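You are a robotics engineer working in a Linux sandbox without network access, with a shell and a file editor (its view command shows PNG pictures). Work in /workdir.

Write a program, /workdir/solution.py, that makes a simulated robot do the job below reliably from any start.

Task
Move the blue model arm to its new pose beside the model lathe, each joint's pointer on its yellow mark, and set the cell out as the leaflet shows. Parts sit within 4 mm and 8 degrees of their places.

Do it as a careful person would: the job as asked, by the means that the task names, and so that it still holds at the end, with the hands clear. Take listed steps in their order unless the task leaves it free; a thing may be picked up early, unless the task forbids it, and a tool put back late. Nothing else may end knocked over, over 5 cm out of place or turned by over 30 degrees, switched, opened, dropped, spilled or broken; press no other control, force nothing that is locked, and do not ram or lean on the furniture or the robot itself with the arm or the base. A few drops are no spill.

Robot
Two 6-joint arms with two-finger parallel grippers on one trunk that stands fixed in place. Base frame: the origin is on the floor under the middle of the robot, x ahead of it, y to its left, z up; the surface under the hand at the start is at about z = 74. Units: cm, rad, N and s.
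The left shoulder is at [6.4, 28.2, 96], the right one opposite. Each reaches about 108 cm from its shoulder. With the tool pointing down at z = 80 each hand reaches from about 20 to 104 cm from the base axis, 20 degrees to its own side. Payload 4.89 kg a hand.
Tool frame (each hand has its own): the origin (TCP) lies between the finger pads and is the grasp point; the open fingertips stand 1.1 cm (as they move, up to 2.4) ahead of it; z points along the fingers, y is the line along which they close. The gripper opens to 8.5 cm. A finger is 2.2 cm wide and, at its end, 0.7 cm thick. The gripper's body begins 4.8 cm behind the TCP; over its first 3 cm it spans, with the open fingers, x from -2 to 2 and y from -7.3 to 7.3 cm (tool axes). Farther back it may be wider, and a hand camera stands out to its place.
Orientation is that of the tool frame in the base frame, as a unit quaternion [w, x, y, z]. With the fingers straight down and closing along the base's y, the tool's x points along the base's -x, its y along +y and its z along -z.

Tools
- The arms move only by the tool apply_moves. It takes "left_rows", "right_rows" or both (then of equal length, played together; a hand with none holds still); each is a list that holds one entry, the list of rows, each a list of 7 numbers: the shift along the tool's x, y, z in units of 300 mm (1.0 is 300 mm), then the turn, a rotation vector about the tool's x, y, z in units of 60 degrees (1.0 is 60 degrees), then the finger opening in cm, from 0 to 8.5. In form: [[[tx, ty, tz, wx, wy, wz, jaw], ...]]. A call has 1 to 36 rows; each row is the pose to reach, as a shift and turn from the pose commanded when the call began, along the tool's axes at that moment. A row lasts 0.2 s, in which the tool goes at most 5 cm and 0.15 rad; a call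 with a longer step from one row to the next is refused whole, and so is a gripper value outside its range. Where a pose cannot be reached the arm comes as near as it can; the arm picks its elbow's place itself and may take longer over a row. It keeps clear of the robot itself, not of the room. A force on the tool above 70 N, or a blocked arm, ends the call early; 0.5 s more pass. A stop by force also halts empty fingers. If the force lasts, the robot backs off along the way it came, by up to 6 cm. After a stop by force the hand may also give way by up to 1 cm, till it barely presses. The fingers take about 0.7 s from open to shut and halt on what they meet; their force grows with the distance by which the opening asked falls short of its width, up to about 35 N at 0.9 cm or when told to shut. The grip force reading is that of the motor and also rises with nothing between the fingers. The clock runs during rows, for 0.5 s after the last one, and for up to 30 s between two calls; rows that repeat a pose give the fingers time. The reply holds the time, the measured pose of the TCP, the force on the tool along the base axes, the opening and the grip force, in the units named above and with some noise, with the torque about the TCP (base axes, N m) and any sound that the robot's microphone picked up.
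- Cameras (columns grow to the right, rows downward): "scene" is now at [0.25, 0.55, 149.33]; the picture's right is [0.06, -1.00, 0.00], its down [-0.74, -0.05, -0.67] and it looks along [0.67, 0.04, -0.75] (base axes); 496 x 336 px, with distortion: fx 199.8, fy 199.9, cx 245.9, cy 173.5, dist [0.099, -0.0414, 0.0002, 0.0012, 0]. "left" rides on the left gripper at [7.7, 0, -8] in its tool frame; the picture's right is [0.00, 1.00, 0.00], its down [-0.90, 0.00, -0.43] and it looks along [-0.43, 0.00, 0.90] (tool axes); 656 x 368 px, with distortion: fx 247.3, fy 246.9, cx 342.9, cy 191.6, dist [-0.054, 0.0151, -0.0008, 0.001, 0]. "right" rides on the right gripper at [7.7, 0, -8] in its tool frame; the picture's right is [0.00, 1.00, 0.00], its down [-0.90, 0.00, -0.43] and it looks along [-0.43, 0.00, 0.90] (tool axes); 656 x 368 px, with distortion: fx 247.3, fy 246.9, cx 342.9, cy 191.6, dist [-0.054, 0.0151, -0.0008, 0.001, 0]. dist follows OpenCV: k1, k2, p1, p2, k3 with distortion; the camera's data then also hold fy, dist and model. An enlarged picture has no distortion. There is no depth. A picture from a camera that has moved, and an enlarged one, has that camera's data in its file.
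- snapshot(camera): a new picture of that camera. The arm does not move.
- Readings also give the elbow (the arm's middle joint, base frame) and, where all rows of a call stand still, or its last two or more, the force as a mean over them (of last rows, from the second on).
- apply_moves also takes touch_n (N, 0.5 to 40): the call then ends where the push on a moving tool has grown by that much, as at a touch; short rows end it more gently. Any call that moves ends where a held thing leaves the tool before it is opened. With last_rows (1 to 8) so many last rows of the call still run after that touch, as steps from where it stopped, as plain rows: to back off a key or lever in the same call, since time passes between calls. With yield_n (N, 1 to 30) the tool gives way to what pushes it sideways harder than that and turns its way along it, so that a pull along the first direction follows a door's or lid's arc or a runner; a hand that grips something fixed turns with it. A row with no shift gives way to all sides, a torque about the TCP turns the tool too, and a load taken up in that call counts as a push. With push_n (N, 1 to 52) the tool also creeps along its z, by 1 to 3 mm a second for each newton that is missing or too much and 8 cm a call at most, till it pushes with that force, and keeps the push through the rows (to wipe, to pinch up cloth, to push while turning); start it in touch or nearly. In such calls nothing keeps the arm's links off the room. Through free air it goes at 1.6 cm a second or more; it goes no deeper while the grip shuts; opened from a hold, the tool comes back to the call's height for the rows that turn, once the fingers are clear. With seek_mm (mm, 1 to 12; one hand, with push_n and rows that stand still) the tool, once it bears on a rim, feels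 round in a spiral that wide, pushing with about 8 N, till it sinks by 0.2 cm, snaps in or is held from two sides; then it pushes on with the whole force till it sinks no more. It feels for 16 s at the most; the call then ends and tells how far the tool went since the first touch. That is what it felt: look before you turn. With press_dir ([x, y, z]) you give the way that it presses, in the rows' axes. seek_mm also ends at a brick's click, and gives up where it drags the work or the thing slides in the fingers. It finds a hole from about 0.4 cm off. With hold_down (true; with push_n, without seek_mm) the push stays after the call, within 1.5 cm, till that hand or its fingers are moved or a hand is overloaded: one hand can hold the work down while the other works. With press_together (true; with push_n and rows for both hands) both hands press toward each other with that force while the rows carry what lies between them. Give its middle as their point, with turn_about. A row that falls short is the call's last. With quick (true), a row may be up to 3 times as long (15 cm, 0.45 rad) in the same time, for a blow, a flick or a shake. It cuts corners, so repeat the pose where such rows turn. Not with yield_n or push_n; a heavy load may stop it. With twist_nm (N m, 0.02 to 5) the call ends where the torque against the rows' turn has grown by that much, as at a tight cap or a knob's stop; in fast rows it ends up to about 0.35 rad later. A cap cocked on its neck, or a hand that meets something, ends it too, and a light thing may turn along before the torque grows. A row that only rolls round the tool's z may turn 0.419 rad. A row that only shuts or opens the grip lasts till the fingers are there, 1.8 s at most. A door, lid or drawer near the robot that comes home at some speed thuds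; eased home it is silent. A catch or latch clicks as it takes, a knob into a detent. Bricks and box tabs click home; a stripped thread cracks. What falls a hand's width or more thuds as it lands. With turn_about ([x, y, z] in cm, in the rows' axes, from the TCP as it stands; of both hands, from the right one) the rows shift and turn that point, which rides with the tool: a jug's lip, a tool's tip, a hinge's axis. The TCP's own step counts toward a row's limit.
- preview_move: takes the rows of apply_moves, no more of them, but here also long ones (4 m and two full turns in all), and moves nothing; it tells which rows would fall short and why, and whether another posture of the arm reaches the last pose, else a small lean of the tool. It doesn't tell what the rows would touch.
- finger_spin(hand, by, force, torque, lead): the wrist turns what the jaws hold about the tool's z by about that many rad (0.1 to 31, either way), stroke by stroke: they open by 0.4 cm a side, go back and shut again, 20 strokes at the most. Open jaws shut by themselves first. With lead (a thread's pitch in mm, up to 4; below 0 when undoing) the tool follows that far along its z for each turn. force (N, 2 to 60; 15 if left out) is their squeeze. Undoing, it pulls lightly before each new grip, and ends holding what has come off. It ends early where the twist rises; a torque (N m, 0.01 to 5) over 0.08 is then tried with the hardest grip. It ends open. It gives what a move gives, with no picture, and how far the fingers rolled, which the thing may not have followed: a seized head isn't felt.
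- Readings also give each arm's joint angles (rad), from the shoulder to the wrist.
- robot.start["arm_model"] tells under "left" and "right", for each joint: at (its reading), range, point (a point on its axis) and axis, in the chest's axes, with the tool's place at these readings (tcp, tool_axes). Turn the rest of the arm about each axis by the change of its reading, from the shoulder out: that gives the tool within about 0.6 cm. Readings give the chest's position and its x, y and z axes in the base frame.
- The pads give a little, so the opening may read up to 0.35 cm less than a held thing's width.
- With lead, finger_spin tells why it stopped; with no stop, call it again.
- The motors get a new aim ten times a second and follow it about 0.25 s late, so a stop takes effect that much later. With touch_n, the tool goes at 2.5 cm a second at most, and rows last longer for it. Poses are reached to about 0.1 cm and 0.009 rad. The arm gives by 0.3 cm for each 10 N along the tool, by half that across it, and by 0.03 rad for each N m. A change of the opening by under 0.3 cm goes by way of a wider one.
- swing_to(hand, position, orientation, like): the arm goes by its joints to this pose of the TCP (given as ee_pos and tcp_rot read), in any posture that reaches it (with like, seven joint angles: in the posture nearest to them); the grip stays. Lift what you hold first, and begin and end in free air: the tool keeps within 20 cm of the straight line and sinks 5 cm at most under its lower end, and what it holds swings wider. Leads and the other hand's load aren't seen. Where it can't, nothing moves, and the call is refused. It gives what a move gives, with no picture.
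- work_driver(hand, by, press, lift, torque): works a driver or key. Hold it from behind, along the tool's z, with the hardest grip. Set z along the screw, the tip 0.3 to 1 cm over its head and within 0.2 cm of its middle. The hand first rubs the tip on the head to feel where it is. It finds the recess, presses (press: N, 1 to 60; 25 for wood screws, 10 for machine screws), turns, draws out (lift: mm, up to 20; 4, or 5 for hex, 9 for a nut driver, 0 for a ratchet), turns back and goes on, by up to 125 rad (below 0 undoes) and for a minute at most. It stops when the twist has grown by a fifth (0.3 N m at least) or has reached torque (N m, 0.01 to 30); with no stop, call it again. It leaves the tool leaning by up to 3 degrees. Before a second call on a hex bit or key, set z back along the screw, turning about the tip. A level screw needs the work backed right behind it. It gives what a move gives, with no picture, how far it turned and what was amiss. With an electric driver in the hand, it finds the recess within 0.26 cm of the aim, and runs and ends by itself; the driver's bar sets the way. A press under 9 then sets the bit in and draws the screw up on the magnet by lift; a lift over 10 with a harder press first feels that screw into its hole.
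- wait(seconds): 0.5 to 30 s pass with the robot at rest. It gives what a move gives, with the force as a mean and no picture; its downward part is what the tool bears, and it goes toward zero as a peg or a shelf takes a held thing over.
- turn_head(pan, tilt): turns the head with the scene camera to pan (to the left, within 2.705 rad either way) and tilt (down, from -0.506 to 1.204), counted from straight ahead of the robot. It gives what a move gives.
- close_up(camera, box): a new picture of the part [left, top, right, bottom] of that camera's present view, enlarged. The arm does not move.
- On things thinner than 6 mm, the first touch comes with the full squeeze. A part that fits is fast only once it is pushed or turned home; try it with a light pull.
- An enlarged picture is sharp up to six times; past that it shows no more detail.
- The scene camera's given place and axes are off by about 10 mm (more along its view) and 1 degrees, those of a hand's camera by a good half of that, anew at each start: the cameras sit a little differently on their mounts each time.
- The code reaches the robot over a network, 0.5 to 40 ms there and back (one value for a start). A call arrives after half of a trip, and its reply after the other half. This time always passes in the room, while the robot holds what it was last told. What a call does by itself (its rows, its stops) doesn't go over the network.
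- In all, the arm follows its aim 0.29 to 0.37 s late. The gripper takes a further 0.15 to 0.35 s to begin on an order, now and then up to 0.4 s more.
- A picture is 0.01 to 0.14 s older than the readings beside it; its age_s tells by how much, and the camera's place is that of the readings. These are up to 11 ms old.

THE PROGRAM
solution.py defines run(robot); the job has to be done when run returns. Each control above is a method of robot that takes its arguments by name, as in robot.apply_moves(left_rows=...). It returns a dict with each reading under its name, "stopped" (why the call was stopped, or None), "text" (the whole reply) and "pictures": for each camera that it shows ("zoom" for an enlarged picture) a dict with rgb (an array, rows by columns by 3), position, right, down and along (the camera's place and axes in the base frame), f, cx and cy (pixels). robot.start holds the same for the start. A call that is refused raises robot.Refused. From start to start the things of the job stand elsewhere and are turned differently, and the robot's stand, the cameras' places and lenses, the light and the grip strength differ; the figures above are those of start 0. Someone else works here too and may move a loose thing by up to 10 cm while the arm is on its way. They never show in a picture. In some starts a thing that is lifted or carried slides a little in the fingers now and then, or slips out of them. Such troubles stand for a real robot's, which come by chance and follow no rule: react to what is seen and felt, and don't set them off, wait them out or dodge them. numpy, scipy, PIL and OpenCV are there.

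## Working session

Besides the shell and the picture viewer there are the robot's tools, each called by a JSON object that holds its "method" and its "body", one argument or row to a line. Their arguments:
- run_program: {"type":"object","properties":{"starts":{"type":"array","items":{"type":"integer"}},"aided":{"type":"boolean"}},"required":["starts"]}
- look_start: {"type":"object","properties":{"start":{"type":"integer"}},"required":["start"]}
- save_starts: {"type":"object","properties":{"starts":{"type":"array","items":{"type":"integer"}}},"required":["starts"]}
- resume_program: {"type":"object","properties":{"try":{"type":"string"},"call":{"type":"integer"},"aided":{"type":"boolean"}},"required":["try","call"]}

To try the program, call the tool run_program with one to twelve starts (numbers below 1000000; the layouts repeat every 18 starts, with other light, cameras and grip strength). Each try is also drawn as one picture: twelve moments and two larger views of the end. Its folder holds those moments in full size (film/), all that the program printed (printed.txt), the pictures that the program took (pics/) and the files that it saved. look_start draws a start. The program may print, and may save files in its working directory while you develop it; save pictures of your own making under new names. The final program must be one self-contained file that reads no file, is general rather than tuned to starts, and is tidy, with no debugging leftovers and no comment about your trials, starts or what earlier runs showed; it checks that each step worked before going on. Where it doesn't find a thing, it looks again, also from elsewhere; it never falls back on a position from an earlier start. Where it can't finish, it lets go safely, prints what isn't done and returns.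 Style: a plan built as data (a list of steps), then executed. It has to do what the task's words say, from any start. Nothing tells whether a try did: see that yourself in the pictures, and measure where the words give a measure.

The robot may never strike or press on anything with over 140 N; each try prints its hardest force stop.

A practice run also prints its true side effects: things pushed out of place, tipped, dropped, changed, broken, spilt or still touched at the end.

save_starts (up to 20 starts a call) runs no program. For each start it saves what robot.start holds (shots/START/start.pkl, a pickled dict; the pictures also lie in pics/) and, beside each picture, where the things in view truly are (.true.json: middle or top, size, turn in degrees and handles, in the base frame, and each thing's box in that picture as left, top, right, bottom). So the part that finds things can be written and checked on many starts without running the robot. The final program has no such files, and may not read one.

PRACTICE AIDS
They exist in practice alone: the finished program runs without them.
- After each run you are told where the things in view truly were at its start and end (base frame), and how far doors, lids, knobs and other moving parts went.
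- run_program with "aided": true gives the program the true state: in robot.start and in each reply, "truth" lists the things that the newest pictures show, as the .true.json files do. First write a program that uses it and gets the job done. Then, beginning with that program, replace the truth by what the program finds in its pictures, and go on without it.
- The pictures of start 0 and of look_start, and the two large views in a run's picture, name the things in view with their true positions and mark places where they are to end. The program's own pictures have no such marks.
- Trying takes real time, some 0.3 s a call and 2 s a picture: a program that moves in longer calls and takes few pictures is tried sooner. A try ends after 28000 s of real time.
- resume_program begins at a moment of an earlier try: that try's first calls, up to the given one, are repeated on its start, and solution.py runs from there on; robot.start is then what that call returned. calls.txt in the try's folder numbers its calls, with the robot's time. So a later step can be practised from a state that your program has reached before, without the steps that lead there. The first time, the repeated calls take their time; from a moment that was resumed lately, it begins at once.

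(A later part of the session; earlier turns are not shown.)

```bash
cd /workdir; cat dev/p4*.py dev/p7*.py
```

```text
# ---------------------------------------------------------------- the robot's arms

SIDES = {"left": 1, "right": -1}
SHOULDER = np.array([6.0, 42.0, 96.0])
UPPER_ARM, FOREARM, WRIST_ASIDE, WRIST_AHEAD, WRIST_TO_TCP = 42.5, 39.2, 13.4, 10.0, 24.2
JOINT_RANGES = np.array([[-170, -95, 18, -66, 20, -175], [170, 112, 164, 273, 160, 175]])
ROWS_PER_CALL, REST_ROWS = 36, 3
FREE, CARRYING, GENTLE = (3.8, 7.8), (2.6, 6.0), (1.0, 3.5)   # cm and degrees per row at the most


def posture(side, tools):
    """For each tool pose the six joint angles, and the places of the joints along the arm."""
    mirror = np.array([1, SIDES[side], 1])
    x, z = tools[:, :3, 0] * mirror, tools[:, :3, 2] * mirror
    wrist = tools[:, :3, 3] * mirror - WRIST_TO_TCP * z - SHOULDER
    pan = np.arctan2(wrist[:, 1], wrist[:, 0]) + np.arcsin((WRIST_ASIDE / norm(wrist[:, :2])).clip(max=1))
    ahead = np.c_[np.cos(pan), np.sin(pan), 0 * pan]
    aside = np.c_[-np.sin(pan), np.cos(pan), 0 * pan]
    axis = np.cross(z, aside)
    axis /= norm(axis)[:, None]
    end = wrist - WRIST_AHEAD * axis + WRIST_ASIDE * aside
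    bend = np.arccos(((dot(end, end) - UPPER_ARM ** 2 - FOREARM ** 2) / (2 * UPPER_ARM * FOREARM)).clip(-1, 1))
    lift = (np.arctan2(dot(end, ahead), end[:, 2])
            - np.arctan2(FOREARM * np.sin(bend), UPPER_ARM + FOREARM * np.cos(bend)))
    elbow = UPPER_ARM * (np.sin(lift)[:, None] * ahead + np.cos(lift)[:, None] * [0, 0, 1])
    angles = np.c_[-pan, lift, bend, lift + bend + np.pi / 2 - np.arctan2(dot(axis, ahead), axis[:, 2]),
                   np.arccos(-dot(z, aside)), np.arctan2(dot(np.cross(axis, x), z), -dot(axis, x))]
    inward = WRIST_ASIDE * aside
    joints = np.stack([-inward, elbow - inward, elbow, end, end - inward, wrist], 1)
    return np.degrees(angles), (joints + SHOULDER) * mirror


def ease(side, tools):
    """How many degrees the joints keep from their ends at each tool pose; below zero if it is out of reach."""
    angles = posture(side, tools)[0]
    return np.minimum(angles - JOINT_RANGES[0], JOINT_RANGES[1] - angles).min(1)


def gripper_balls(gap):
    """Balls (x, y, z, radius) that enclose the gripper, in the tool's frame."""
    tip = 5.715 * np.sqrt(1 - (0.655 - (8.5 - gap) / 11.43) ** 2) - 3.22
    finger = [(x, gap / 2 + 0.55, tip - z, 0.6) for x in (-0.55, 0.55) for z in (0.55, 1.6, 2.7)]
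    finger += [(0, gap / 2 + 1.25, tip - 4.0, 1.25), (0, gap / 3 + 3.0, -4.7, 1.6),
               (0, gap / 6 + 4.3, -7.5, 1.9), (0, 1.8, -6.8, 2.0)]
    rest = [(0, 0, z, 3.9) for z in (-11, -14.5, -18, -21)]
    rest += [(-4.4, 0, -10.2, 2.7), (8.6, 0, -10, 2.4), (5.5, 0, -12.5, 2.2)]
    return np.array(finger + [(x, -y, z, r) for x, y, z, r in finger] + rest)


def skin_of_balls(balls):
    ways = grid(*[[-1, 0, 1]] * 3)
    ways = ways[ways.any(1)]
    return (balls[:, None, :3] + balls[:, None, 3:] * ways / norm(ways)[:, None]).reshape(-1, 3)


def underside(pose, points):
    """Those of a frame's points that are the lowest in their columns, with the frame at this pose."""
    columns = np.round(carry(pose, points)[:, :2] / 1.2)
    order = np.argsort(carry(pose, points)[:, 2])
    return points[order[np.unique(columns[order], axis=0, return_index=True)[1]]]


def arm_balls(side, tools, gap):
    """The middles of balls that enclose a whole arm at each of the tool poses, and their radii."""
    joints = posture(side, tools)[1]
    gripper = gripper_balls(gap)
    middles, radii = [carry(tools, gripper[:, :3])], list(gripper[:, 3])
    for i, (count, radius) in enumerate([(7, 6.8), (2, 7.0), (7, 5.5), (3, 5.6), (2, 5.4)]):
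        parts = np.linspace(0, 1, count + 1)[1:, None]
        middles.append(joints[:, i, None] + parts * (joints[:, i + 1] - joints[:, i])[:, None])
        radii += [radius] * count
    return np.concatenate(middles, 1), np.array(radii)


def coordinates(side, tools):
    """For each tool pose its place, its lean about two level axes of its own, and its yaw as the wrist counts it."""
    angles = posture(side, tools)[0]
    swing = np.cross([0, 0, -1], tools[:, :3, 2])
    swing *= (np.arccos(-tools[:, 2, 2].clip(-1, 1)) / np.maximum(norm(swing), 1e-9))[:, None]
    upright = Rotation.from_rotvec(-swing).as_matrix() @ tools[:, :3, :3]
    about = SIDES[side] * (angles[:, 5] - angles[:, 0])
    yaw = about + wrap(np.degrees(np.arctan2(-upright[:, 0, 1], upright[:, 1, 1])) - about)
    own = Rotation.from_rotvec(np.outer(-yaw, [0, 0, 1]), degrees=True).apply(np.degrees(swing))
    return np.c_[tools[:, :3, 3], own[:, :2], yaw]


def tools_at(places):
    """The reverse of coordinates."""
    poses = np.tile(np.eye(4), (len(places), 1, 1))
    poses[:, :3, :3] = (Rotation.from_rotvec(places[:, 5:] * [0, 0, 1], degrees=True)
                        * Rotation.from_rotvec(places[:, 3:] * [1, 1, 0], degrees=True)).as_matrix()
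    poses[:, :3, 3] = places[:, :3]
    return poses @ tool_down(0)


def straight(side, start, end):
    """The way between two tool poses, turning as the wrist can: poses for the parts of it gone."""
    first, last = coordinates(side, np.array([start, end]))
    return lambda parts: tools_at(first + np.outer(parts, last - first))


def extent(way):
    """The length and the turn that a way would have if it went at its greatest rates throughout."""
    poses = way(np.linspace(0, 1, 9))
    cosines = ((poses[:-1, :3, :3] * poses[1:, :3, :3]).sum((1, 2)) - 1) / 2
    return 8 * np.array([norm(np.diff(poses[:, :3, 3], axis=0)).max(), np.degrees(np.arccos(cosines.clip(-1, 1))).max()])


def stations(way):
    """Poses along a way, close enough together to check it by."""
    return way(np.linspace(0, 1, 2 + int((extent(way) / (1.2, 5.0)).max())))


class Link:
    """The line to the robot; it keeps the newest readings."""

    def __init__(self, robot):
        self.robot = robot
        self.readings = dict(robot.start)

    def call(self, control, **arguments):
        try:
            reply = getattr(self.robot, control)(**arguments)
        except self.robot.Refused as refusal:
            raise Trouble(f"{control} was refused: {refusal}") from None
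        self.readings.update(reply)
        return reply


class Hand:
    """One of the robot's hands.  Rows count from the commanded pose, which aim keeps track of."""

    def __init__(self, link, side):
        self.link, self.side = link, side
        self.aim = self.pose
        self.rest = shift(34, SIDES[side] * 47, 110) @ tool_down(0)
        self.opening = min(self.gap, 8.5)
        self.holds = self.grasp = None      # the name of the part that it grips, and how
        self.load = None                    # the pose in the tool's frame of the part that it carries
        self.way_out = None                 # where it draws back to from a part that it is closing in on

    @property
    def pose(self):
        w, x, y, z = self.link.readings[self.side + "_tcp_rot"]
        pose = shift(*self.link.readings[self.side + "_ee_pos"])
        pose[:3, :3] = Rotation.from_quat([x, y, z, w]).as_matrix()
        return pose

    @property
    def gap(self):
        return self.link.readings[self.side + "_finger_gap"]

    @property
    def force(self):
        return np.array(self.link.readings[self.side + "_force"], float)

    def balls(self):
        middles, radii = arm_balls(self.side, self.pose[None], self.gap)
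        return middles[0], radii

    def send(self, poses, **options):
        """Run one row for each pose; tell whether all of them ran."""
        back = inverse(self.aim)
        rows = [[*(step_of(back @ pose) / np.repeat([30, 60], 3)).tolist(), float(self.opening)] for pose in poses]
        stopped = self.link.call("apply_moves", **{self.side + "_rows": [rows]}, **options)["stopped"]
        distance, angle = apart(poses[-1], self.pose)
        if stopped or "push_n" in options or distance > 1.5 or angle > 5:
            self.aim = self.pose
            return not stopped and "push_n" in options
        self.aim = poses[-1]
        if norm(self.force) < 8 and self.opening > 0:
            self.aim = self.aim @ nudge(0.15 * step_of(inverse(self.aim) @ self.pose))
        return True

    def glide(self, way, pace, settle=True, **options):
        """Go along a way, starting and stopping softly; tell whether its end was reached."""
        size = extent(way)
        count = int(np.ceil(1.5 * (size / pace).max())) + 1
        if count > ROWS_PER_CALL - REST_ROWS or size[1] > 170:
            return (self.glide(lambda parts: way(parts / 2), pace, False, **options)
                    and self.glide(lambda parts: way(0.5 + parts / 2), pace, settle, **options))
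        parts = np.r_[np.arange(1, count + 1) / count, np.ones(REST_ROWS if settle else 0)]
        return self.send(way(parts * parts * (3 - 2 * parts)), **options)

    def go(self, *poses, pace=GENTLE, **options):
        for pose in poses:
            if not self.glide(straight(self.side, self.aim, pose), pace, pose is poses[-1], **options):
                raise Trouble(f"the {self.side} hand was stopped on its way")

    def set_fingers(self, opening):
        self.opening = opening
        self.send([self.aim] * 6)


# ---------------------------------------------------------------- the cell as it is known

ROOMY, TIGHT = 2.5, 0.6     # the clearance that is sought, and the least that will do
OVER_ALL = BOARD_HEIGHT + TALLEST + 4       # at this height the tool passes over any loose part
STRIDE = np.array([1, 1, 1, 0.25, 0.25, 0.18])      # how many cm a unit of each tool coordinate counts for
SKIM = 1.0                  # how high a part is carried over what lies beneath it


def cheapest_way(costs, is_clear, patience):
    """The nodes after the first on a cheap way from node 0 to node 1, and its cost; legs are checked as needed."""
    to_go = 1.3 * dijkstra(costs, indices=1)
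    costs = costs.copy()
    costs[:, 0] = np.inf
    ways, spent = {0: []}, {0: 0.0}
    for _ in range(patience):
        reached = list(ways)
        totals = np.array(list(spent.values()))[:, None] + costs[reached] + to_go
        row, node = np.unravel_index(totals.argmin(), totals.shape)
        if np.isinf(totals[row, node]):
            break
        last = reached[row]
        if is_clear(last, node):
            ways[node], spent[node] = ways[last] + [node], spent[last] + costs[last, node]
            costs[:, node] = np.inf
            if node == 1:
                return ways[1], spent[1]
        costs[last, node] = np.inf
    return [], np.inf


class Cell:
    """What is known of the table, and how to move and look about in it."""

    def __init__(self, robot):
        self.link = Link(robot)
        self.hands = [Hand(self.link, side) for side in SIDES]
        self.scene = Camera(self.link, "scene")
        self.cameras = {hand: Camera(self.link, hand.side, hand) for hand in self.hands}
        self.board, self.ground, self.fixed = None, [], []
        self.surveys = 0            # how often the whole table has been looked over
        self.parts = {}             # each part as it was last seen
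        self.missing = set(PARTS)   # the parts that have to be looked for
        self.seated = {}            # the place of each part that was seen to sit on its pegs
        self.marks = {}             # the angle of each joint's yellow mark
        self.doubtful = set()       # the parts that need a close look before they are gripped
        self.tried = Counter()      # how often each hand has tried each grasp
        self.chance = np.random.default_rng(0)
        self.calibrated = self.checked = False

    def set_board(self, pose):
        self.board = pose
        self.ground = [Thing(model, pose) for model in (BOARD, TABLE)]
        self.pegs = Thing(PEGS, pose)
        self.fixed = [Thing(model, pose) for model in (LATHE, LEAFLET)]

    def other(self, hand):
        return self.hands[1 - self.hands.index(hand)]

    def nearer(self, point):
        return self.hands[0 if point[1] > 0 else 1]

    def standing(self, *without):
        """Everything that stands up from the table, but for the parts named."""
        return self.fixed + [part for name, part in self.parts.items() if name not in without]

    def spots(self, xs, ys):
        """The points of the table and the board at these x and y of the board's frame, where a part can stand."""
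        spots = grid(xs, ys, [-1.2])
        spots[(np.abs(spots[:, :2]) < (22, 15)).all(1), 2] = 0
        spots = carry(self.board, spots[(np.abs(spots[:, 0]) < 64) & (spots[:, 1] > -22)])
        for thing in self.fixed:
            spots = spots[~thing.body.hides(self.board[:3, 3] + [0, 0, 1e4], spots + [0, 0, 0.5], 0.5)]
        return spots

    def patch(self, xs, ys, height=0.0):
        """The corners of a piece of the table, given in the board's frame."""
        return carry(self.board, grid(xs, ys, [-1.2, height]))

    def on_board(self, pose):
        return inverse(self.board) @ pose

    # -- moving

    def clearance(self, hand, tools, opening, things, near=(), load=np.zeros((0, 3))):
        """How far the arm and its load keep from everything at each of these tool poses, up to ROOMY.

        The ground and the things in near are well known, so the distance from them counts threefold.
        """
        middles, radii = arm_balls(hand.side, tools, opening)
        others, sizes = self.other(hand).balls()
        middles = np.concatenate([middles, carry(tools, load)], 1).reshape(-1, 3)
        radii = np.tile(np.r_[radii, np.zeros(len(load))], len(tools))
        gaps = [(cdist(middles, others) - sizes).min(1) - radii]
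        gaps += [3 * thing.body.clearance(middles, radii, ROOMY / 3) for thing in (*self.ground, self.pegs, *near)]
        gaps += [thing.body.clearance(middles, radii, ROOMY) for thing in things]
        return np.minimum(np.min(gaps, 0).reshape(len(tools), -1).min(1), ease(hand.side, tools) / 2 - 1.5)

    def waypoints(self, ends, count):
        """Tool coordinates through which an empty hand might pass between two ends."""
        tops = OVER_ALL + np.array([0, 5, 11, 18, 26])
        risen = [[x, y, max(z, top), *lean, yaw] for x, y, z, *own, yaw in ends for top in tops for lean in (own, (0, 0))]
        between = ends[0] + np.outer(self.chance.uniform(-0.5, 1.5, count).clip(0, 1), ends[1] - ends[0])
        strays = (self.chance.normal(size=(count, 6)) + [0, 0, 1, 0, 0, 0]) * [1, 1, 1, 1.5, 1.5, 3]
        return np.vstack([risen, between + strays * self.chance.choice([1.5, 4, 12], (count, 1))])

    def relief(self, things, margin):
        """A function that gives, for points, the height of the highest of the things within a margin of them."""
        corner, size, pitch, eye = np.array([20, -85]), np.array([200, 340]), 0.5, np.array([65, 0, 1e5])
        floor = grid(*[start + pitch * np.arange(count) for start, count in zip(corner, size)], [0])
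        parts = np.min([thing.body.reached(eye, floor) for thing in things], 0).clip(max=1)
        disc = cv2.getStructuringElement(cv2.MORPH_ELLIPSE, (1 + 2 * round(margin / pitch),) * 2)
        heights = cv2.dilate(np.float32(eye[2] * (1 - parts)).reshape(size), disc)

        def height(points):
            cells = ((points[..., :2] - corner) / pitch + 0.5).astype(int).clip(0, size - 1)
            return heights[cells[..., 0], cells[..., 1]]
        return height

    def fall(self, tools, load, middle):
        """How far a load would fall from each of these tool poses."""
        x, y, _ = carry(self.on_board(tools), [middle])[:, 0].T
        ground = np.where((np.abs(x) < 22) & (np.abs(y) < 15), 0, np.where((np.abs(x) < 60) & (y > -18), -1.2, -75))
        return (carry(self.on_board(tools), load)[..., 2].min(1) - ground).clip(min=0)

    def low_road(self, side, ends, opening, things, load):
        """Tool coordinates along the way between two ends on which a load, held level, need be lifted least."""
        low, high = ends.min(0) - [24, 12, 0, 0, 0, 90], ends.max(0) + [12, 12, 0, 0, 0, 90]
        places = grid(np.arange(low[0], high[0], 2), np.arange(low[1], high[1], 2), [0], *ends[1, 3:5, None],
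                      np.arange(low[5], high[5], 15))
        places = np.vstack([[[x, y, 0, *ends[1, 3:5], yaw] for x, y, *_, yaw in ends], places])
        tools = tools_at(places)
        hull = underside(tools[0], np.vstack([load, skin_of_balls(gripper_balls(opening))]))
        points = carry(tools, hull)
        floor = np.maximum(self.relief([*self.ground, self.pegs], 1.5)(points) + SKIM, self.relief(things, 2.5)(points) + 2)
        places[:, 2] = (floor - points[..., 2]).max(1)
        fall = self.fall(tools_at(places), hull, load.mean(0))
        fall[ease(side, tools_at(places)) < 8] = 100
        pairs = KDTree(places * STRIDE * [1, 1, 0, 1, 1, 1]).query_pairs(3.5, output_type="ndarray")
        steps = (places[pairs[:, 0]] - places[pairs[:, 1]]) * STRIDE
        costs = norm(steps) + norm(steps[:, [0, 1, 5]]) * fall[pairs].mean(1) + 1e-6
        after = dijkstra(csr_matrix((costs, pairs.T), (len(places),) * 2), False, 1, True)[1]
        way = [0]
        while way[-1] != 1:
            way.append(after[way[-1]])
        road, higher = places[way], places[way]
        higher[:, 2] = cv2.dilate(road[:, 2:3], np.ones((5, 1)))[:, 0]
        return np.unique(np.vstack([road, higher]), axis=0)

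    def route(self, hand, start, goal, opening, things, load=np.zeros((0, 3))):
        """The poses at the corners of a clear way between two tool poses, and its cost.

        An empty hand keeps over the loose parts, which may have been moved; a load is kept low, for it may fall.
        """
        def rooms(places):
            return self.clearance(hand, tools_at(places), opening, things, load=load)

        def is_clear(i, j):
            steps = np.linspace(nodes[i], nodes[j], 2 + int(lengths[i, j] / 1.2))
            wanted = min(1.6, 0.8 * room[i], 0.8 * room[j], room[i], room[j]) - 0.05
            return all(rooms(steps[k::5]).min() > wanted for k in (2, 0, 4, 1, 3) if k < len(steps))

        ends = coordinates(hand.side, np.array([start, goal]))
        if rooms(ends)[1] < 0:
            return [], np.inf
        if len(load):
            road = self.low_road(hand.side, ends, opening, things, load)
            choices = [road, np.vstack([road, *[road[::3] + [0, 0, rise, 0, 0, 0] for rise in (3, 9)]])]
        else:
            choices = [self.waypoints(ends, count) for count in (0, 120, 400)]
        for nodes in choices:
            nodes = np.vstack([ends, nodes])
            room = rooms(nodes)
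            usable = (room > min(1.2, room[:2].min())) | (np.arange(len(nodes)) < 2)
            nodes, room = nodes[usable], room[usable]
            lengths, sideways = (cdist(nodes * scale, nodes * scale) for scale in (STRIDE, STRIDE * [1, 1, 0, 1, 1, 1]))
            risk = self.fall(tools_at(nodes), load, load.mean(0)) if len(load) else 3 * (nodes[:, 2] < OVER_ALL - 0.1)
            risk = risk + (ROOMY - room) / 2
            way, cost = cheapest_way(8 + lengths + sideways * (risk + risk[:, None]) / 2, is_clear, 900)
            if way:
                return list(tools_at(nodes[way])), cost
        return [], np.inf

    def travel(self, hand, goal):
        """Take the empty hand to a pose; tell whether there was a way."""
        corners, _ = self.route(hand, hand.aim, goal, hand.opening, self.standing())
        hand.go(*corners, pace=FREE)
        return bool(corners)

    def park(self, *hands):
        for hand in hands:
            if apart(hand.aim, hand.rest)[0] > 2 and not self.travel(hand, hand.rest):
                raise Trouble(f"the {hand.side} hand has no way back to rest")

    # -- looking

    def shoot(self, camera, points):
        balls = [np.concatenate(both) for both in zip(*[hand.balls() for hand in self.hands])]
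        return camera.shoot(points, balls)

    def look(self, hand, points, azimuth, elevation, distance, others=()):
        """A picture of the points, or None if there is no place near the one named from which they show.

        At azimuth 0 the camera looks from the board's front toward its back, at 90 toward its left.
        """
        camera = self.cameras[hand]
        target = (points.min(0) + points.max(0)) / 2
        for steeper, farther in ((0, 0), (0, 6), (10, 0), (10, 6), (20, 6)):
            tool = camera.viewpoint(target, heading(self.board) + 90 + azimuth, min(elevation + steeper, 85),
                                    distance + farther)
            eye = (tool @ camera.seat)[:3, 3]
            if (in_sight(eye, points, self.other(hand).balls(), others).mean() > 0.7
                    and self.clearance(hand, tool[None], hand.opening, self.standing())[0] > 0.9 * ROOMY
                    and self.travel(hand, tool)):
                return self.shoot(camera, points)
        return None

    def look_round(self, hand, points, azimuths, elevation, distance, others, count=2):
        """Pictures of the points from up to count sides that differ well."""
        views = {}
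        for azimuth in azimuths:
            if len(views) < count and all(abs(wrap(azimuth - taken)) >= 45 for taken in views):
                view = self.look(hand, points, azimuth, elevation, distance, others)
                views.update({azimuth: view} if view else {})
        return list(views.values())
```

```bash
cd /workdir; cat dev/p5*.py dev/p6*.py
```

```text
# ---------------------------------------------------------------- pictures

LATTICE, FAR = 3, 200.0     # the pitch in pixels of the rays cast through a picture, and their depth


def pose_of_picture(picture):
    pose = shift(*picture["position"])
    axes = np.column_stack([picture["right"], picture["down"], picture["along"]])
    pose[:3, :3] = Rotation.from_matrix(axes).as_matrix()
    return pose


def sample(image, pixels):
    """The image's values at pixels given in an array of rows by columns by 2."""
    return cv2.remap(image, pixels.astype(np.float32), None, cv2.INTER_LINEAR, borderMode=cv2.BORDER_REPLICATE)


def in_sight(eye, points, balls, others):
    """Which of the points have neither one of the balls nor one of the other things between them and the eye."""
    middles, radii = balls[0] - eye, balls[1]
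    outside = norm(middles) > radii + 1
    middles, radii, rays = middles[outside], radii[outside], points - eye
    along, length = rays @ middles.T, dot(rays, rays)[:, None]
    nearest = (along / length).clip(0, 1)
    free = (dot(middles, middles) - 2 * nearest * along + nearest ** 2 * length > radii ** 2).all(1)
    for other in others:
        free[free] = ~other.body.hides(eye, points[free], 0.15)
    return free


class Camera:
    """A camera, with what is learnt of it: how it truly sits on its mount, and how it sees the board's grey."""

    def __init__(self, link, name, hand=None):
        picture = link.robot.start["pictures"][name]
        self.link, self.name, self.hand = link, name, hand
        self.focal, self.centre = picture["f"], np.array([picture["cx"], picture["cy"]])
        self.size = np.array(picture["rgb"].shape[1::-1])
        self.seat = (inverse(hand.pose) if hand else np.eye(4)) @ pose_of_picture(picture)
        self.mount = np.eye(4)
        self.white = np.zeros(3)

    @property
    def pose(self):
        return (self.hand.pose if self.hand else np.eye(4)) @ self.seat @ self.mount

    def viewpoint(self, target, azimuth, elevation, distance):
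        """The tool pose from which the camera sees the target clear of the fingers."""
        sight = shift(*target) @ turn("z", azimuth + 90) @ turn("x", 90 + elevation) @ shift(z=-distance)
        return sight @ turn("x", -10) @ inverse(self.seat @ self.mount)

    def shoot(self, points, balls):
        """An enlarged picture of the points, or None if they are out of view."""
        seen = carry(inverse(self.pose), points)
        pixels = self.focal * seen[:, :2] / np.maximum(seen[:, 2:], 1) + self.centre
        low, high = pixels.min(0).clip(0, self.size), pixels.max(0).clip(0, self.size)
        if (high - low).min() < 4:
            return None
        half = np.clip(0.52 * (high - low), self.size[1] / 10, self.size / 2)
        middle = np.clip((low + high) / 2, half, self.size - half)
        frame = np.round(np.r_[middle - half, middle + half]).astype(int).tolist()
        return View(self, self.link.call("close_up", camera=self.name, box=frame)["pictures"]["zoom"], balls)


class View:
    """A picture without distortion, and the balls that enclosed the robot when it was taken."""

    def __init__(self, camera, picture, balls):
        self.camera, self.balls = camera, balls
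        self.given = pose_of_picture(picture)
        if camera.hand:     # the hand's reading tells the camera's place better than the picture does
            self.given[:3, 3] = camera.hand.pose[:3, 3] - self.given[:3, :3] @ inverse(camera.seat)[:3, 3]
        self.focal, self.centre = picture["f"], np.array([picture["cx"], picture["cy"]])
        self.size = np.array(picture["rgb"].shape[1::-1])
        self.tone = cv2.GaussianBlur(np.log(picture["rgb"].astype(np.float32) + 20), (0, 0), 0.6)

    @property
    def pose(self):
        return self.given @ self.camera.mount

    @property
    def eye(self):
        return self.pose[:3, 3]

    @cached_property
    def lattice(self):
        """The far ends of rays all over the picture, and which of them pass the robot."""
        pixels = grid(*[np.arange(0, size, LATTICE) for size in self.size[::-1]])[:, ::-1]
        ends = carry(self.pose, FAR * np.c_[(pixels - self.centre) / self.focal, np.ones(len(pixels))])
        return ends, self.shows(ends)

    def project(self, seen):
        """The pixels of points given in the camera's frame."""
        return self.focal * seen[..., :2] / np.maximum(seen[..., 2:], 1e-3) + self.centre

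    def pixels(self, points):
        return self.project(carry(inverse(self.pose), points))

    def shows(self, points, others=()):
        """Which of the points are in the picture, with neither the robot nor other things before them."""
        pixels = self.pixels(points)
        return ((pixels > 3) & (pixels < self.size - 4)).all(-1) & in_sight(self.eye, points, self.balls, others)

    def crossings(self, pixels, across, scale, reach, ink):
        """Where edges, or inked lines, cross each pixel's normal: three offsets in cm, and their strengths."""
        pitch = max(0.6 / np.median(scale), reach / 14)
        steps = int(np.ceil(reach / pitch)) + 3
        offsets = np.arange(-steps, steps + 1) * pitch
        line = pixels[:, None] + across[:, None] * np.outer(scale, offsets)[..., None]
        beside = (across[:, ::-1] * [-1, 1] * np.maximum(1.0, 0.05 * scale)[:, None])[:, None]
        profile = sum(sample(self.tone, line + k * beside) for k in range(-2, 3)) / 5
        if ink:
            grey, gap = profile.mean(2), min(max(2, round(0.1 / pitch)), steps - 2)
            rises = np.array([np.roll(grey, gap, 1), np.roll(grey, -gap, 1)]) - grey
            response = np.where(rises.min(0) > 0.01, rises.mean(0), 0)
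        else:
            gap = 2
            response = norm(sum(np.roll(profile, k, 1) / k for k in (-2, -1, 1, 2))) / 2.6
        before, after = np.roll(response, 1, 1), np.roll(response, -1, 1)
        peak = (response > before) & (response >= after) & (response > 0.025)
        peak[:, :gap + 1] = peak[:, -gap - 1:] = False
        exact = offsets + pitch * (after - before) / np.maximum(2 * (2 * response - before - after), 1e-6)
        best = np.argsort(-response * peak, 1)[:, :3]
        strength = np.take_along_axis(response * peak, best, 1)
        return np.take_along_axis(exact, best, 1), strength / (strength + (0.04 if ink else 0.1))


# ---------------------------------------------------------------- fitting models to pictures

def printed_lines():
    """Points on the outlines printed on the board, and points a little further on."""
    lines = []
    for model in FLAT_ON_BOARD:
        for place in model.places:
            outline = box("dark", model.foot[0] + 0.155, model.foot[1] + 0.155, 1e-3, shift(*place))
            lines.append(outline.edges(None, 0.3)[::2])
    angles = spread(0, 2 * np.pi, 0.1)[:, None] + [0, 0.003]
    lines.append(np.stack([np.cos(angles), np.sin(angles), 0 * angles], -1) * PARKED_RADIUS + [*PARKED, 0])
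    return np.vstack(lines)


def visible_marks(thing, view, others, ink):
    """The marks that the view should show, in the frames of their links, and those links."""
    if ink:
        sets = [(printed_lines(), 0)]
    else:
        pitch = np.clip(thing.body.radius / 16, 0.25, 0.8)
        sets = [(solid.edges(carry(inverse(thing.links[solid.link]), [view.eye])[0], pitch), solid.link)
                for solid in thing.model.solids if solid.fine < view.focal / norm(thing.body.middle - view.eye)]
    marks = np.vstack([pairs for pairs, _ in sets])
    links = np.concatenate([np.full(len(pairs), link) for pairs, link in sets])
    points = carry(thing.links[links], marks)[:, 0]
    shown = view.shows(points, others) & ~thing.body.hides(view.eye, points, -0.03)
    return marks[shown], links[shown]


def fit(thing, views, others, slack, reaches, cameras=(), ink=False):
    """Move a thing till its edges lie on those in the views; also the mounts of the cameras named.

    slack tells how far off its shift (three numbers), its turn (three) and its joints (four) may be.
    The result is the thing and, for each view, the number of marks looked for and the number found.
    """
    slack = np.r_[thing.freedom(slack), np.tile([1.0] * 3 + [0.8] * 3, len(cameras))]
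    free = np.flatnonzero(slack)
    mounts = [camera.mount for camera in cameras]

    def posed(x):
        for i, camera in enumerate(cameras):
            camera.mount = mounts[i] @ nudge(x[10 + 6 * i:])
        return thing.varied(x)

    x = np.zeros(len(slack))
    for reach in reaches:
        trial = posed(x)
        sought = [visible_marks(trial, view, others, ink) for view in views]
        seen = []
        for step in [0, *np.eye(len(x))[free] * 1e-3]:
            links = posed(x + step).links
            seen.append([carry((inverse(view.pose) @ links)[on], marks) for view, (marks, on) in zip(views, sought)])
        found = []
        for i, view in enumerate(views):
            pixels = np.array([view.project(state[i]) for state in seen])
            distance, way = norm(seen[0][i][:, 0]), pixels[0, :, 1] - pixels[0, :, 0]
            clear = norm(way) * distance > 0.0025 * view.focal
            if clear.any():
                pixels, distance, way = pixels[:, clear, 0], distance[clear], way[clear]
                across, scale = way[:, ::-1] * [-1, 1] / norm(way)[:, None], view.focal / distance
                found.append((dot(pixels[1:] - pixels[0], across).T / scale[:, None] / 1e-3,
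                              *view.crossings(pixels[0], across, scale, reach, ink), distance, np.full(len(way), i)))
        if not found:
            return posed(x), np.zeros((len(views), 2))
        slopes, offsets, strengths, distance, owner = map(np.concatenate, zip(*found))
        step = np.zeros(len(free))
        for width in reach * np.geomspace(0.7, 0.2, 8):
            pull = strengths * np.exp(-0.5 * ((offsets - (slopes @ step)[:, None]) / width) ** 2)
            aim = dot(pull, offsets) / np.maximum(pull.sum(1), 1e-9)
            weight = pull.sum(1).clip(max=1) / (0.06 + 0.003 * distance) ** 2
            step = np.linalg.solve(slopes.T * weight @ slopes + np.diag(slack[free] ** -2),
                                   slopes.T @ (weight * aim) - x[free] / slack[free] ** 2)
        x[free] += step
    miss = np.abs(offsets - (slopes @ step)[:, None])
    met = ((miss < 0.05 + 0.001 * distance[:, None]) & (strengths > 0.25)).any(1)
    return posed(x), np.array([[(owner == i).sum(), met[owner == i].sum()] for i in range(len(views))])


def support(counts):
    """The part of the marks looked for that was found; too few marks count as not found."""
    return counts[:, 1].sum() / max(counts[:, 0].sum(), 40)


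def spot_board(view):
    """The board's rough pose: where a rectangle of its size is paler within than the brown table without."""
    rim = [([x, -15, 0], [0, 1, 0]) for x in spread(-20, 20, 3)]
    rim += [([22 * side, y, 0], [-side, 0, 0]) for side in (-1, 1) for y in spread(-14, 7, 3)]
    pairs = np.array([[np.add(point, np.multiply(inward, sign * depth)) for sign in (1, -1)]
                      for point, inward in rim for depth in (1, 2.5, 4)]).reshape(-1, 3)
    middles = grid(np.arange(45, 95), np.arange(-30, 31), [BOARD_HEIGHT])
    pale = view.tone @ np.float32([-1, 0, 1.6])
    best = (-np.inf, None)
    for yaw in range(-126, -53, 3):
        values = sample(pale, view.pixels(middles[:, None] + carry(turn("z", yaw), pairs)))
        contrast = (values[:, ::2] - values[:, 1::2]).clip(-0.4, 0.4).mean(1)
        if contrast.max() > best[0]:
            best = (contrast.max(), shift(*middles[contrast.argmax()]) @ turn("z", yaw))
    return best[1]


# ---------------------------------------------------------------- finding things by their colours

# A tone's three shades: how much redder than blue, less green than both, and brighter it is than the board.
SHADES = np.float32([[1, 0, -1], [0.5, -1, 0.5], [1 / 3, 1 / 3, 1 / 3]]).T
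COLOURS = {     # the shades of each colour, and how far they stray
    "table": ((0.30, 0.035, -0.50), (0.06, 0.025, 0.22)),
    "board": ((0.00, 0.00, -0.05), (0.03, 0.015, 0.17)),
    "light": ((0.03, 0.00, -0.25), (0.06, 0.02, 0.35)),
    "grey": ((-0.03, 0.01, -0.55), (0.06, 0.02, 0.33)),
    "dark": ((-0.12, 0.04, -0.85), (0.09, 0.03, 0.33)),
    "blue": ((-0.72, 0.08, -0.75), (0.25, 0.05, 0.36)),
    "yellow": ((1.05, -0.33, -0.45), (0.35, 0.17, 0.36)),
}


def palette(model):
    return [list(COLOURS).index(solid.colour) for solid in model.solids]


class Sight:
    """How strongly each pixel of a view speaks for each colour, against what is known to lie there."""

    def __init__(self, view, ground, others):
        self.view = view
        shades = (view.tone[::LATTICE, ::LATTICE] - view.camera.white) @ SHADES
        likely = np.array([np.log((1 + norm((shades - mean) / stray) ** 2 / 4) ** -3 / np.prod(stray))
                           for mean, stray in COLOURS.values()])
        ends, free = view.lattice
        parts = np.array([thing.body.reached(view.eye, ends) for thing in (*ground, *others)])
        parts = parts.reshape(-1, *shades.shape[:2])
        backdrop = likely[:5].max(0)
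        for thing, here in zip((*ground, *others), (parts == parts.min(0)) & (parts < 1)):
            known = likely[:, here][palette(thing.model)].max(0)
            backdrop[here] = known if thing in ground else np.maximum(known, backdrop[here])
        self.odds = (likely - backdrop).clip(-2, 2)
        self.depth = np.pad((FAR * parts.min(0).clip(max=1) + 1)[1:-1, 1:-1], 1) * free.reshape(backdrop.shape)

    def at(self, seen, colours):
        """The odds for these colours at points in the camera's frame, and which of the points show."""
        pixels = (self.view.project(seen) / LATTICE + 0.5).astype(int)
        row, column = pixels[..., 1].clip(0, len(self.depth) - 1), pixels[..., 0].clip(0, len(self.depth[0]) - 1)
        shown = (self.depth[row, column] > seen[..., 2]) & (seen[..., 2] > 1)
        return self.odds[colours, row, column] * shown, shown


def facets(thing, eye):
    """Points evenly spread over what the eye sees of a thing: points, colours, links and the area of each."""
    body = thing.body
    ticks = spread(-1.1 * body.radius, 1.1 * body.radius, np.clip(body.radius / 11, 0.3, 0.8))
    plane = np.linalg.svd([body.middle - eye])[2][1:]
    rays = body.middle - eye + grid(ticks, ticks) @ turn("z", 27)[:2, :2] @ plane
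    parts = body.entries(eye, eye + rays)
    hit = np.isfinite(parts.min(0))
    colours, links = np.array([palette(thing.model), [s.link for s in thing.model.solids]])[:, parts.argmin(0)[hit]]
    return eye + parts.min(0)[hit, None] * rays[hit], colours, links, (ticks[1] - ticks[0]) ** 2


def likeness(thing, sights, variants):
    """For each variant of the thing's link poses, the summed odds for it and the area on which they rest."""
    moves = variants @ np.linalg.inv(thing.links)
    sums = np.zeros((2, len(variants)))
    for sight in sights:
        points, colours, links, area = facets(thing, sight.view.eye)
        for link in np.unique(links):
            seen = carry(inverse(sight.view.pose) @ moves[:, link], points[links == link])
            sums += area * np.sum(sight.at(seen, colours[links == link]), -1)
    return sums


def sweep(thing, sights, spots):
    """The thing standing upright on the best of some spots that lie close together, and the odds for it."""
    best = (0.0, None)
    colour = palette(thing.model)[0]
    feet = [sight.at(carry(inverse(sight.view.pose), spots + [0, 0, 0.6]), colour)[0] for sight in sights]
    spots = spots[np.sum(feet, 0) > 0]
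    if not len(spots):
        return best
    middle = spots.mean(0)
    for yaw in range(0, 360 // thing.model.alike, 15):
        trial = replace(thing, pose=shift(*middle) @ turn("z", yaw))
        variants = np.tile(trial.links, (len(spots), 1, 1, 1))
        variants[:, :, :3, 3] += (spots - middle)[:, None]
        odds = likeness(trial, sights, variants)[0]
        if odds.max() > best[0]:
            best = (odds.max(), replace(thing, pose=variants[odds.argmax(), 0]))
    return best


def polish(thing, sights, slack):
    """Move a thing, by about slack, to where the colours bear it out best."""
    slack = thing.freedom(slack)
    chance = np.random.default_rng(0)
    for scale in np.geomspace(1, 0.2, 6):
        steps = scale * slack * chance.normal(size=(30 * np.count_nonzero(slack), 10))
        odds = likeness(thing, sights, np.array([thing.varied(step).links for step in steps]))[0]
        thing = thing.varied(steps[np.argsort(-odds)[:6]].mean(0))
    return thing


def testimony(thing, signs, views, others):
    """For each view and sign, 1 if the sign is there, -1 if it is not, and 0 if its place does not show."""
    points = np.array([carry(thing.links[sign.link], [sign.on, sign.beside]) for sign in signs]).reshape(-1, 3)
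    votes = []
    for view in views:
        shown = view.shows(points, others) & ~thing.body.hides(view.eye, points + 0.005 * (view.eye - points), -0.03)
        tones = sample(view.tone, view.pixels(points)[None])[0]
        contrast = dot(tones[::2] - tones[1::2], np.array([sign.differs for sign in signs]))
        votes.append((contrast - 1).clip(-1, 1) * shown[::2] * shown[1::2])
    return np.array(votes)


def face(thing, views, others):
    """The thing turned as its signs tell, and whether they leave no doubt."""
    model = thing.model
    if model is ARM:
        ways = [thing.varied(np.array([0, 0, 0, 0, 0, 1, -1, 0, 0, 0]) * wrap(DETENT * k)) for k in range(24)]
    else:
        ways = [replace(thing, pose=thing.pose @ turn("z", 360 * k / model.alike))
                for k in range(model.alike // model.same)]
    if len(ways) == 1:
        return thing, True
    votes = np.array([testimony(way, model.signs, views, others).sum() for way in ways])
    plain = votes.max() > 0.5 and votes.max() - np.median(np.sort(votes)[:-1]) > 0.9
    best = 0 if model is ARM and not (plain and votes[0] < -0.5) else votes.argmax()
    return ways[best], plain and votes[best] > 0.5


def dial_ring(arm, joint, angles):
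    """The points that a joint's pointer would point at, at these angles, on either side of the arm."""
    links = np.array([arm_links(np.where(np.arange(4) == joint, angle, arm.angles))[joint + 1] for angle in angles])
    return carry(arm.pose @ links, np.multiply(DIALS[joint], [(1, 1, 1), (1, -1, 1)])).reshape(-1, 3)


def read_dial(arm, joint, view, others):
    """The angle of the detent at which a joint's yellow mark stands, or None if the view does not show it plainly."""
    if joint:
        hub = replace(ARM, solids=[solid for solid in ARM.solids if solid.link == joint + 1][:2])
        arm = replace(fit(replace(arm, model=hub), [view], others, [0.15] * 3, [0.25, 0.15, 0.1])[0], model=ARM)
    angles = np.arange(-180.0, 180)
    points = dial_ring(arm, joint, angles)
    shown = view.shows(points, others) & ~arm.body.hides(view.eye, points + 0.005 * (view.eye - points), -0.03)
    redness = (sample(view.tone, view.pixels(points)[None])[0] - view.camera.white) @ SHADES[:, 0]
    yellow = (shown & (redness > 0.35)).reshape(-1, 2).any(1)
    if not 6 <= yellow.sum() <= 36:
        return None
    middle = np.exp(1j * np.radians(angles[yellow])).mean()
    angle = np.angle(middle, deg=True)
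    detent = DETENT * round(angle / DETENT)
    whole = shown.reshape(-1, 2).any(1)[np.abs(wrap(angles - angle)) < 20].all()
    return detent if whole and abs(middle) > 0.97 and abs(angle - detent) < DETENT / 3 else None
```

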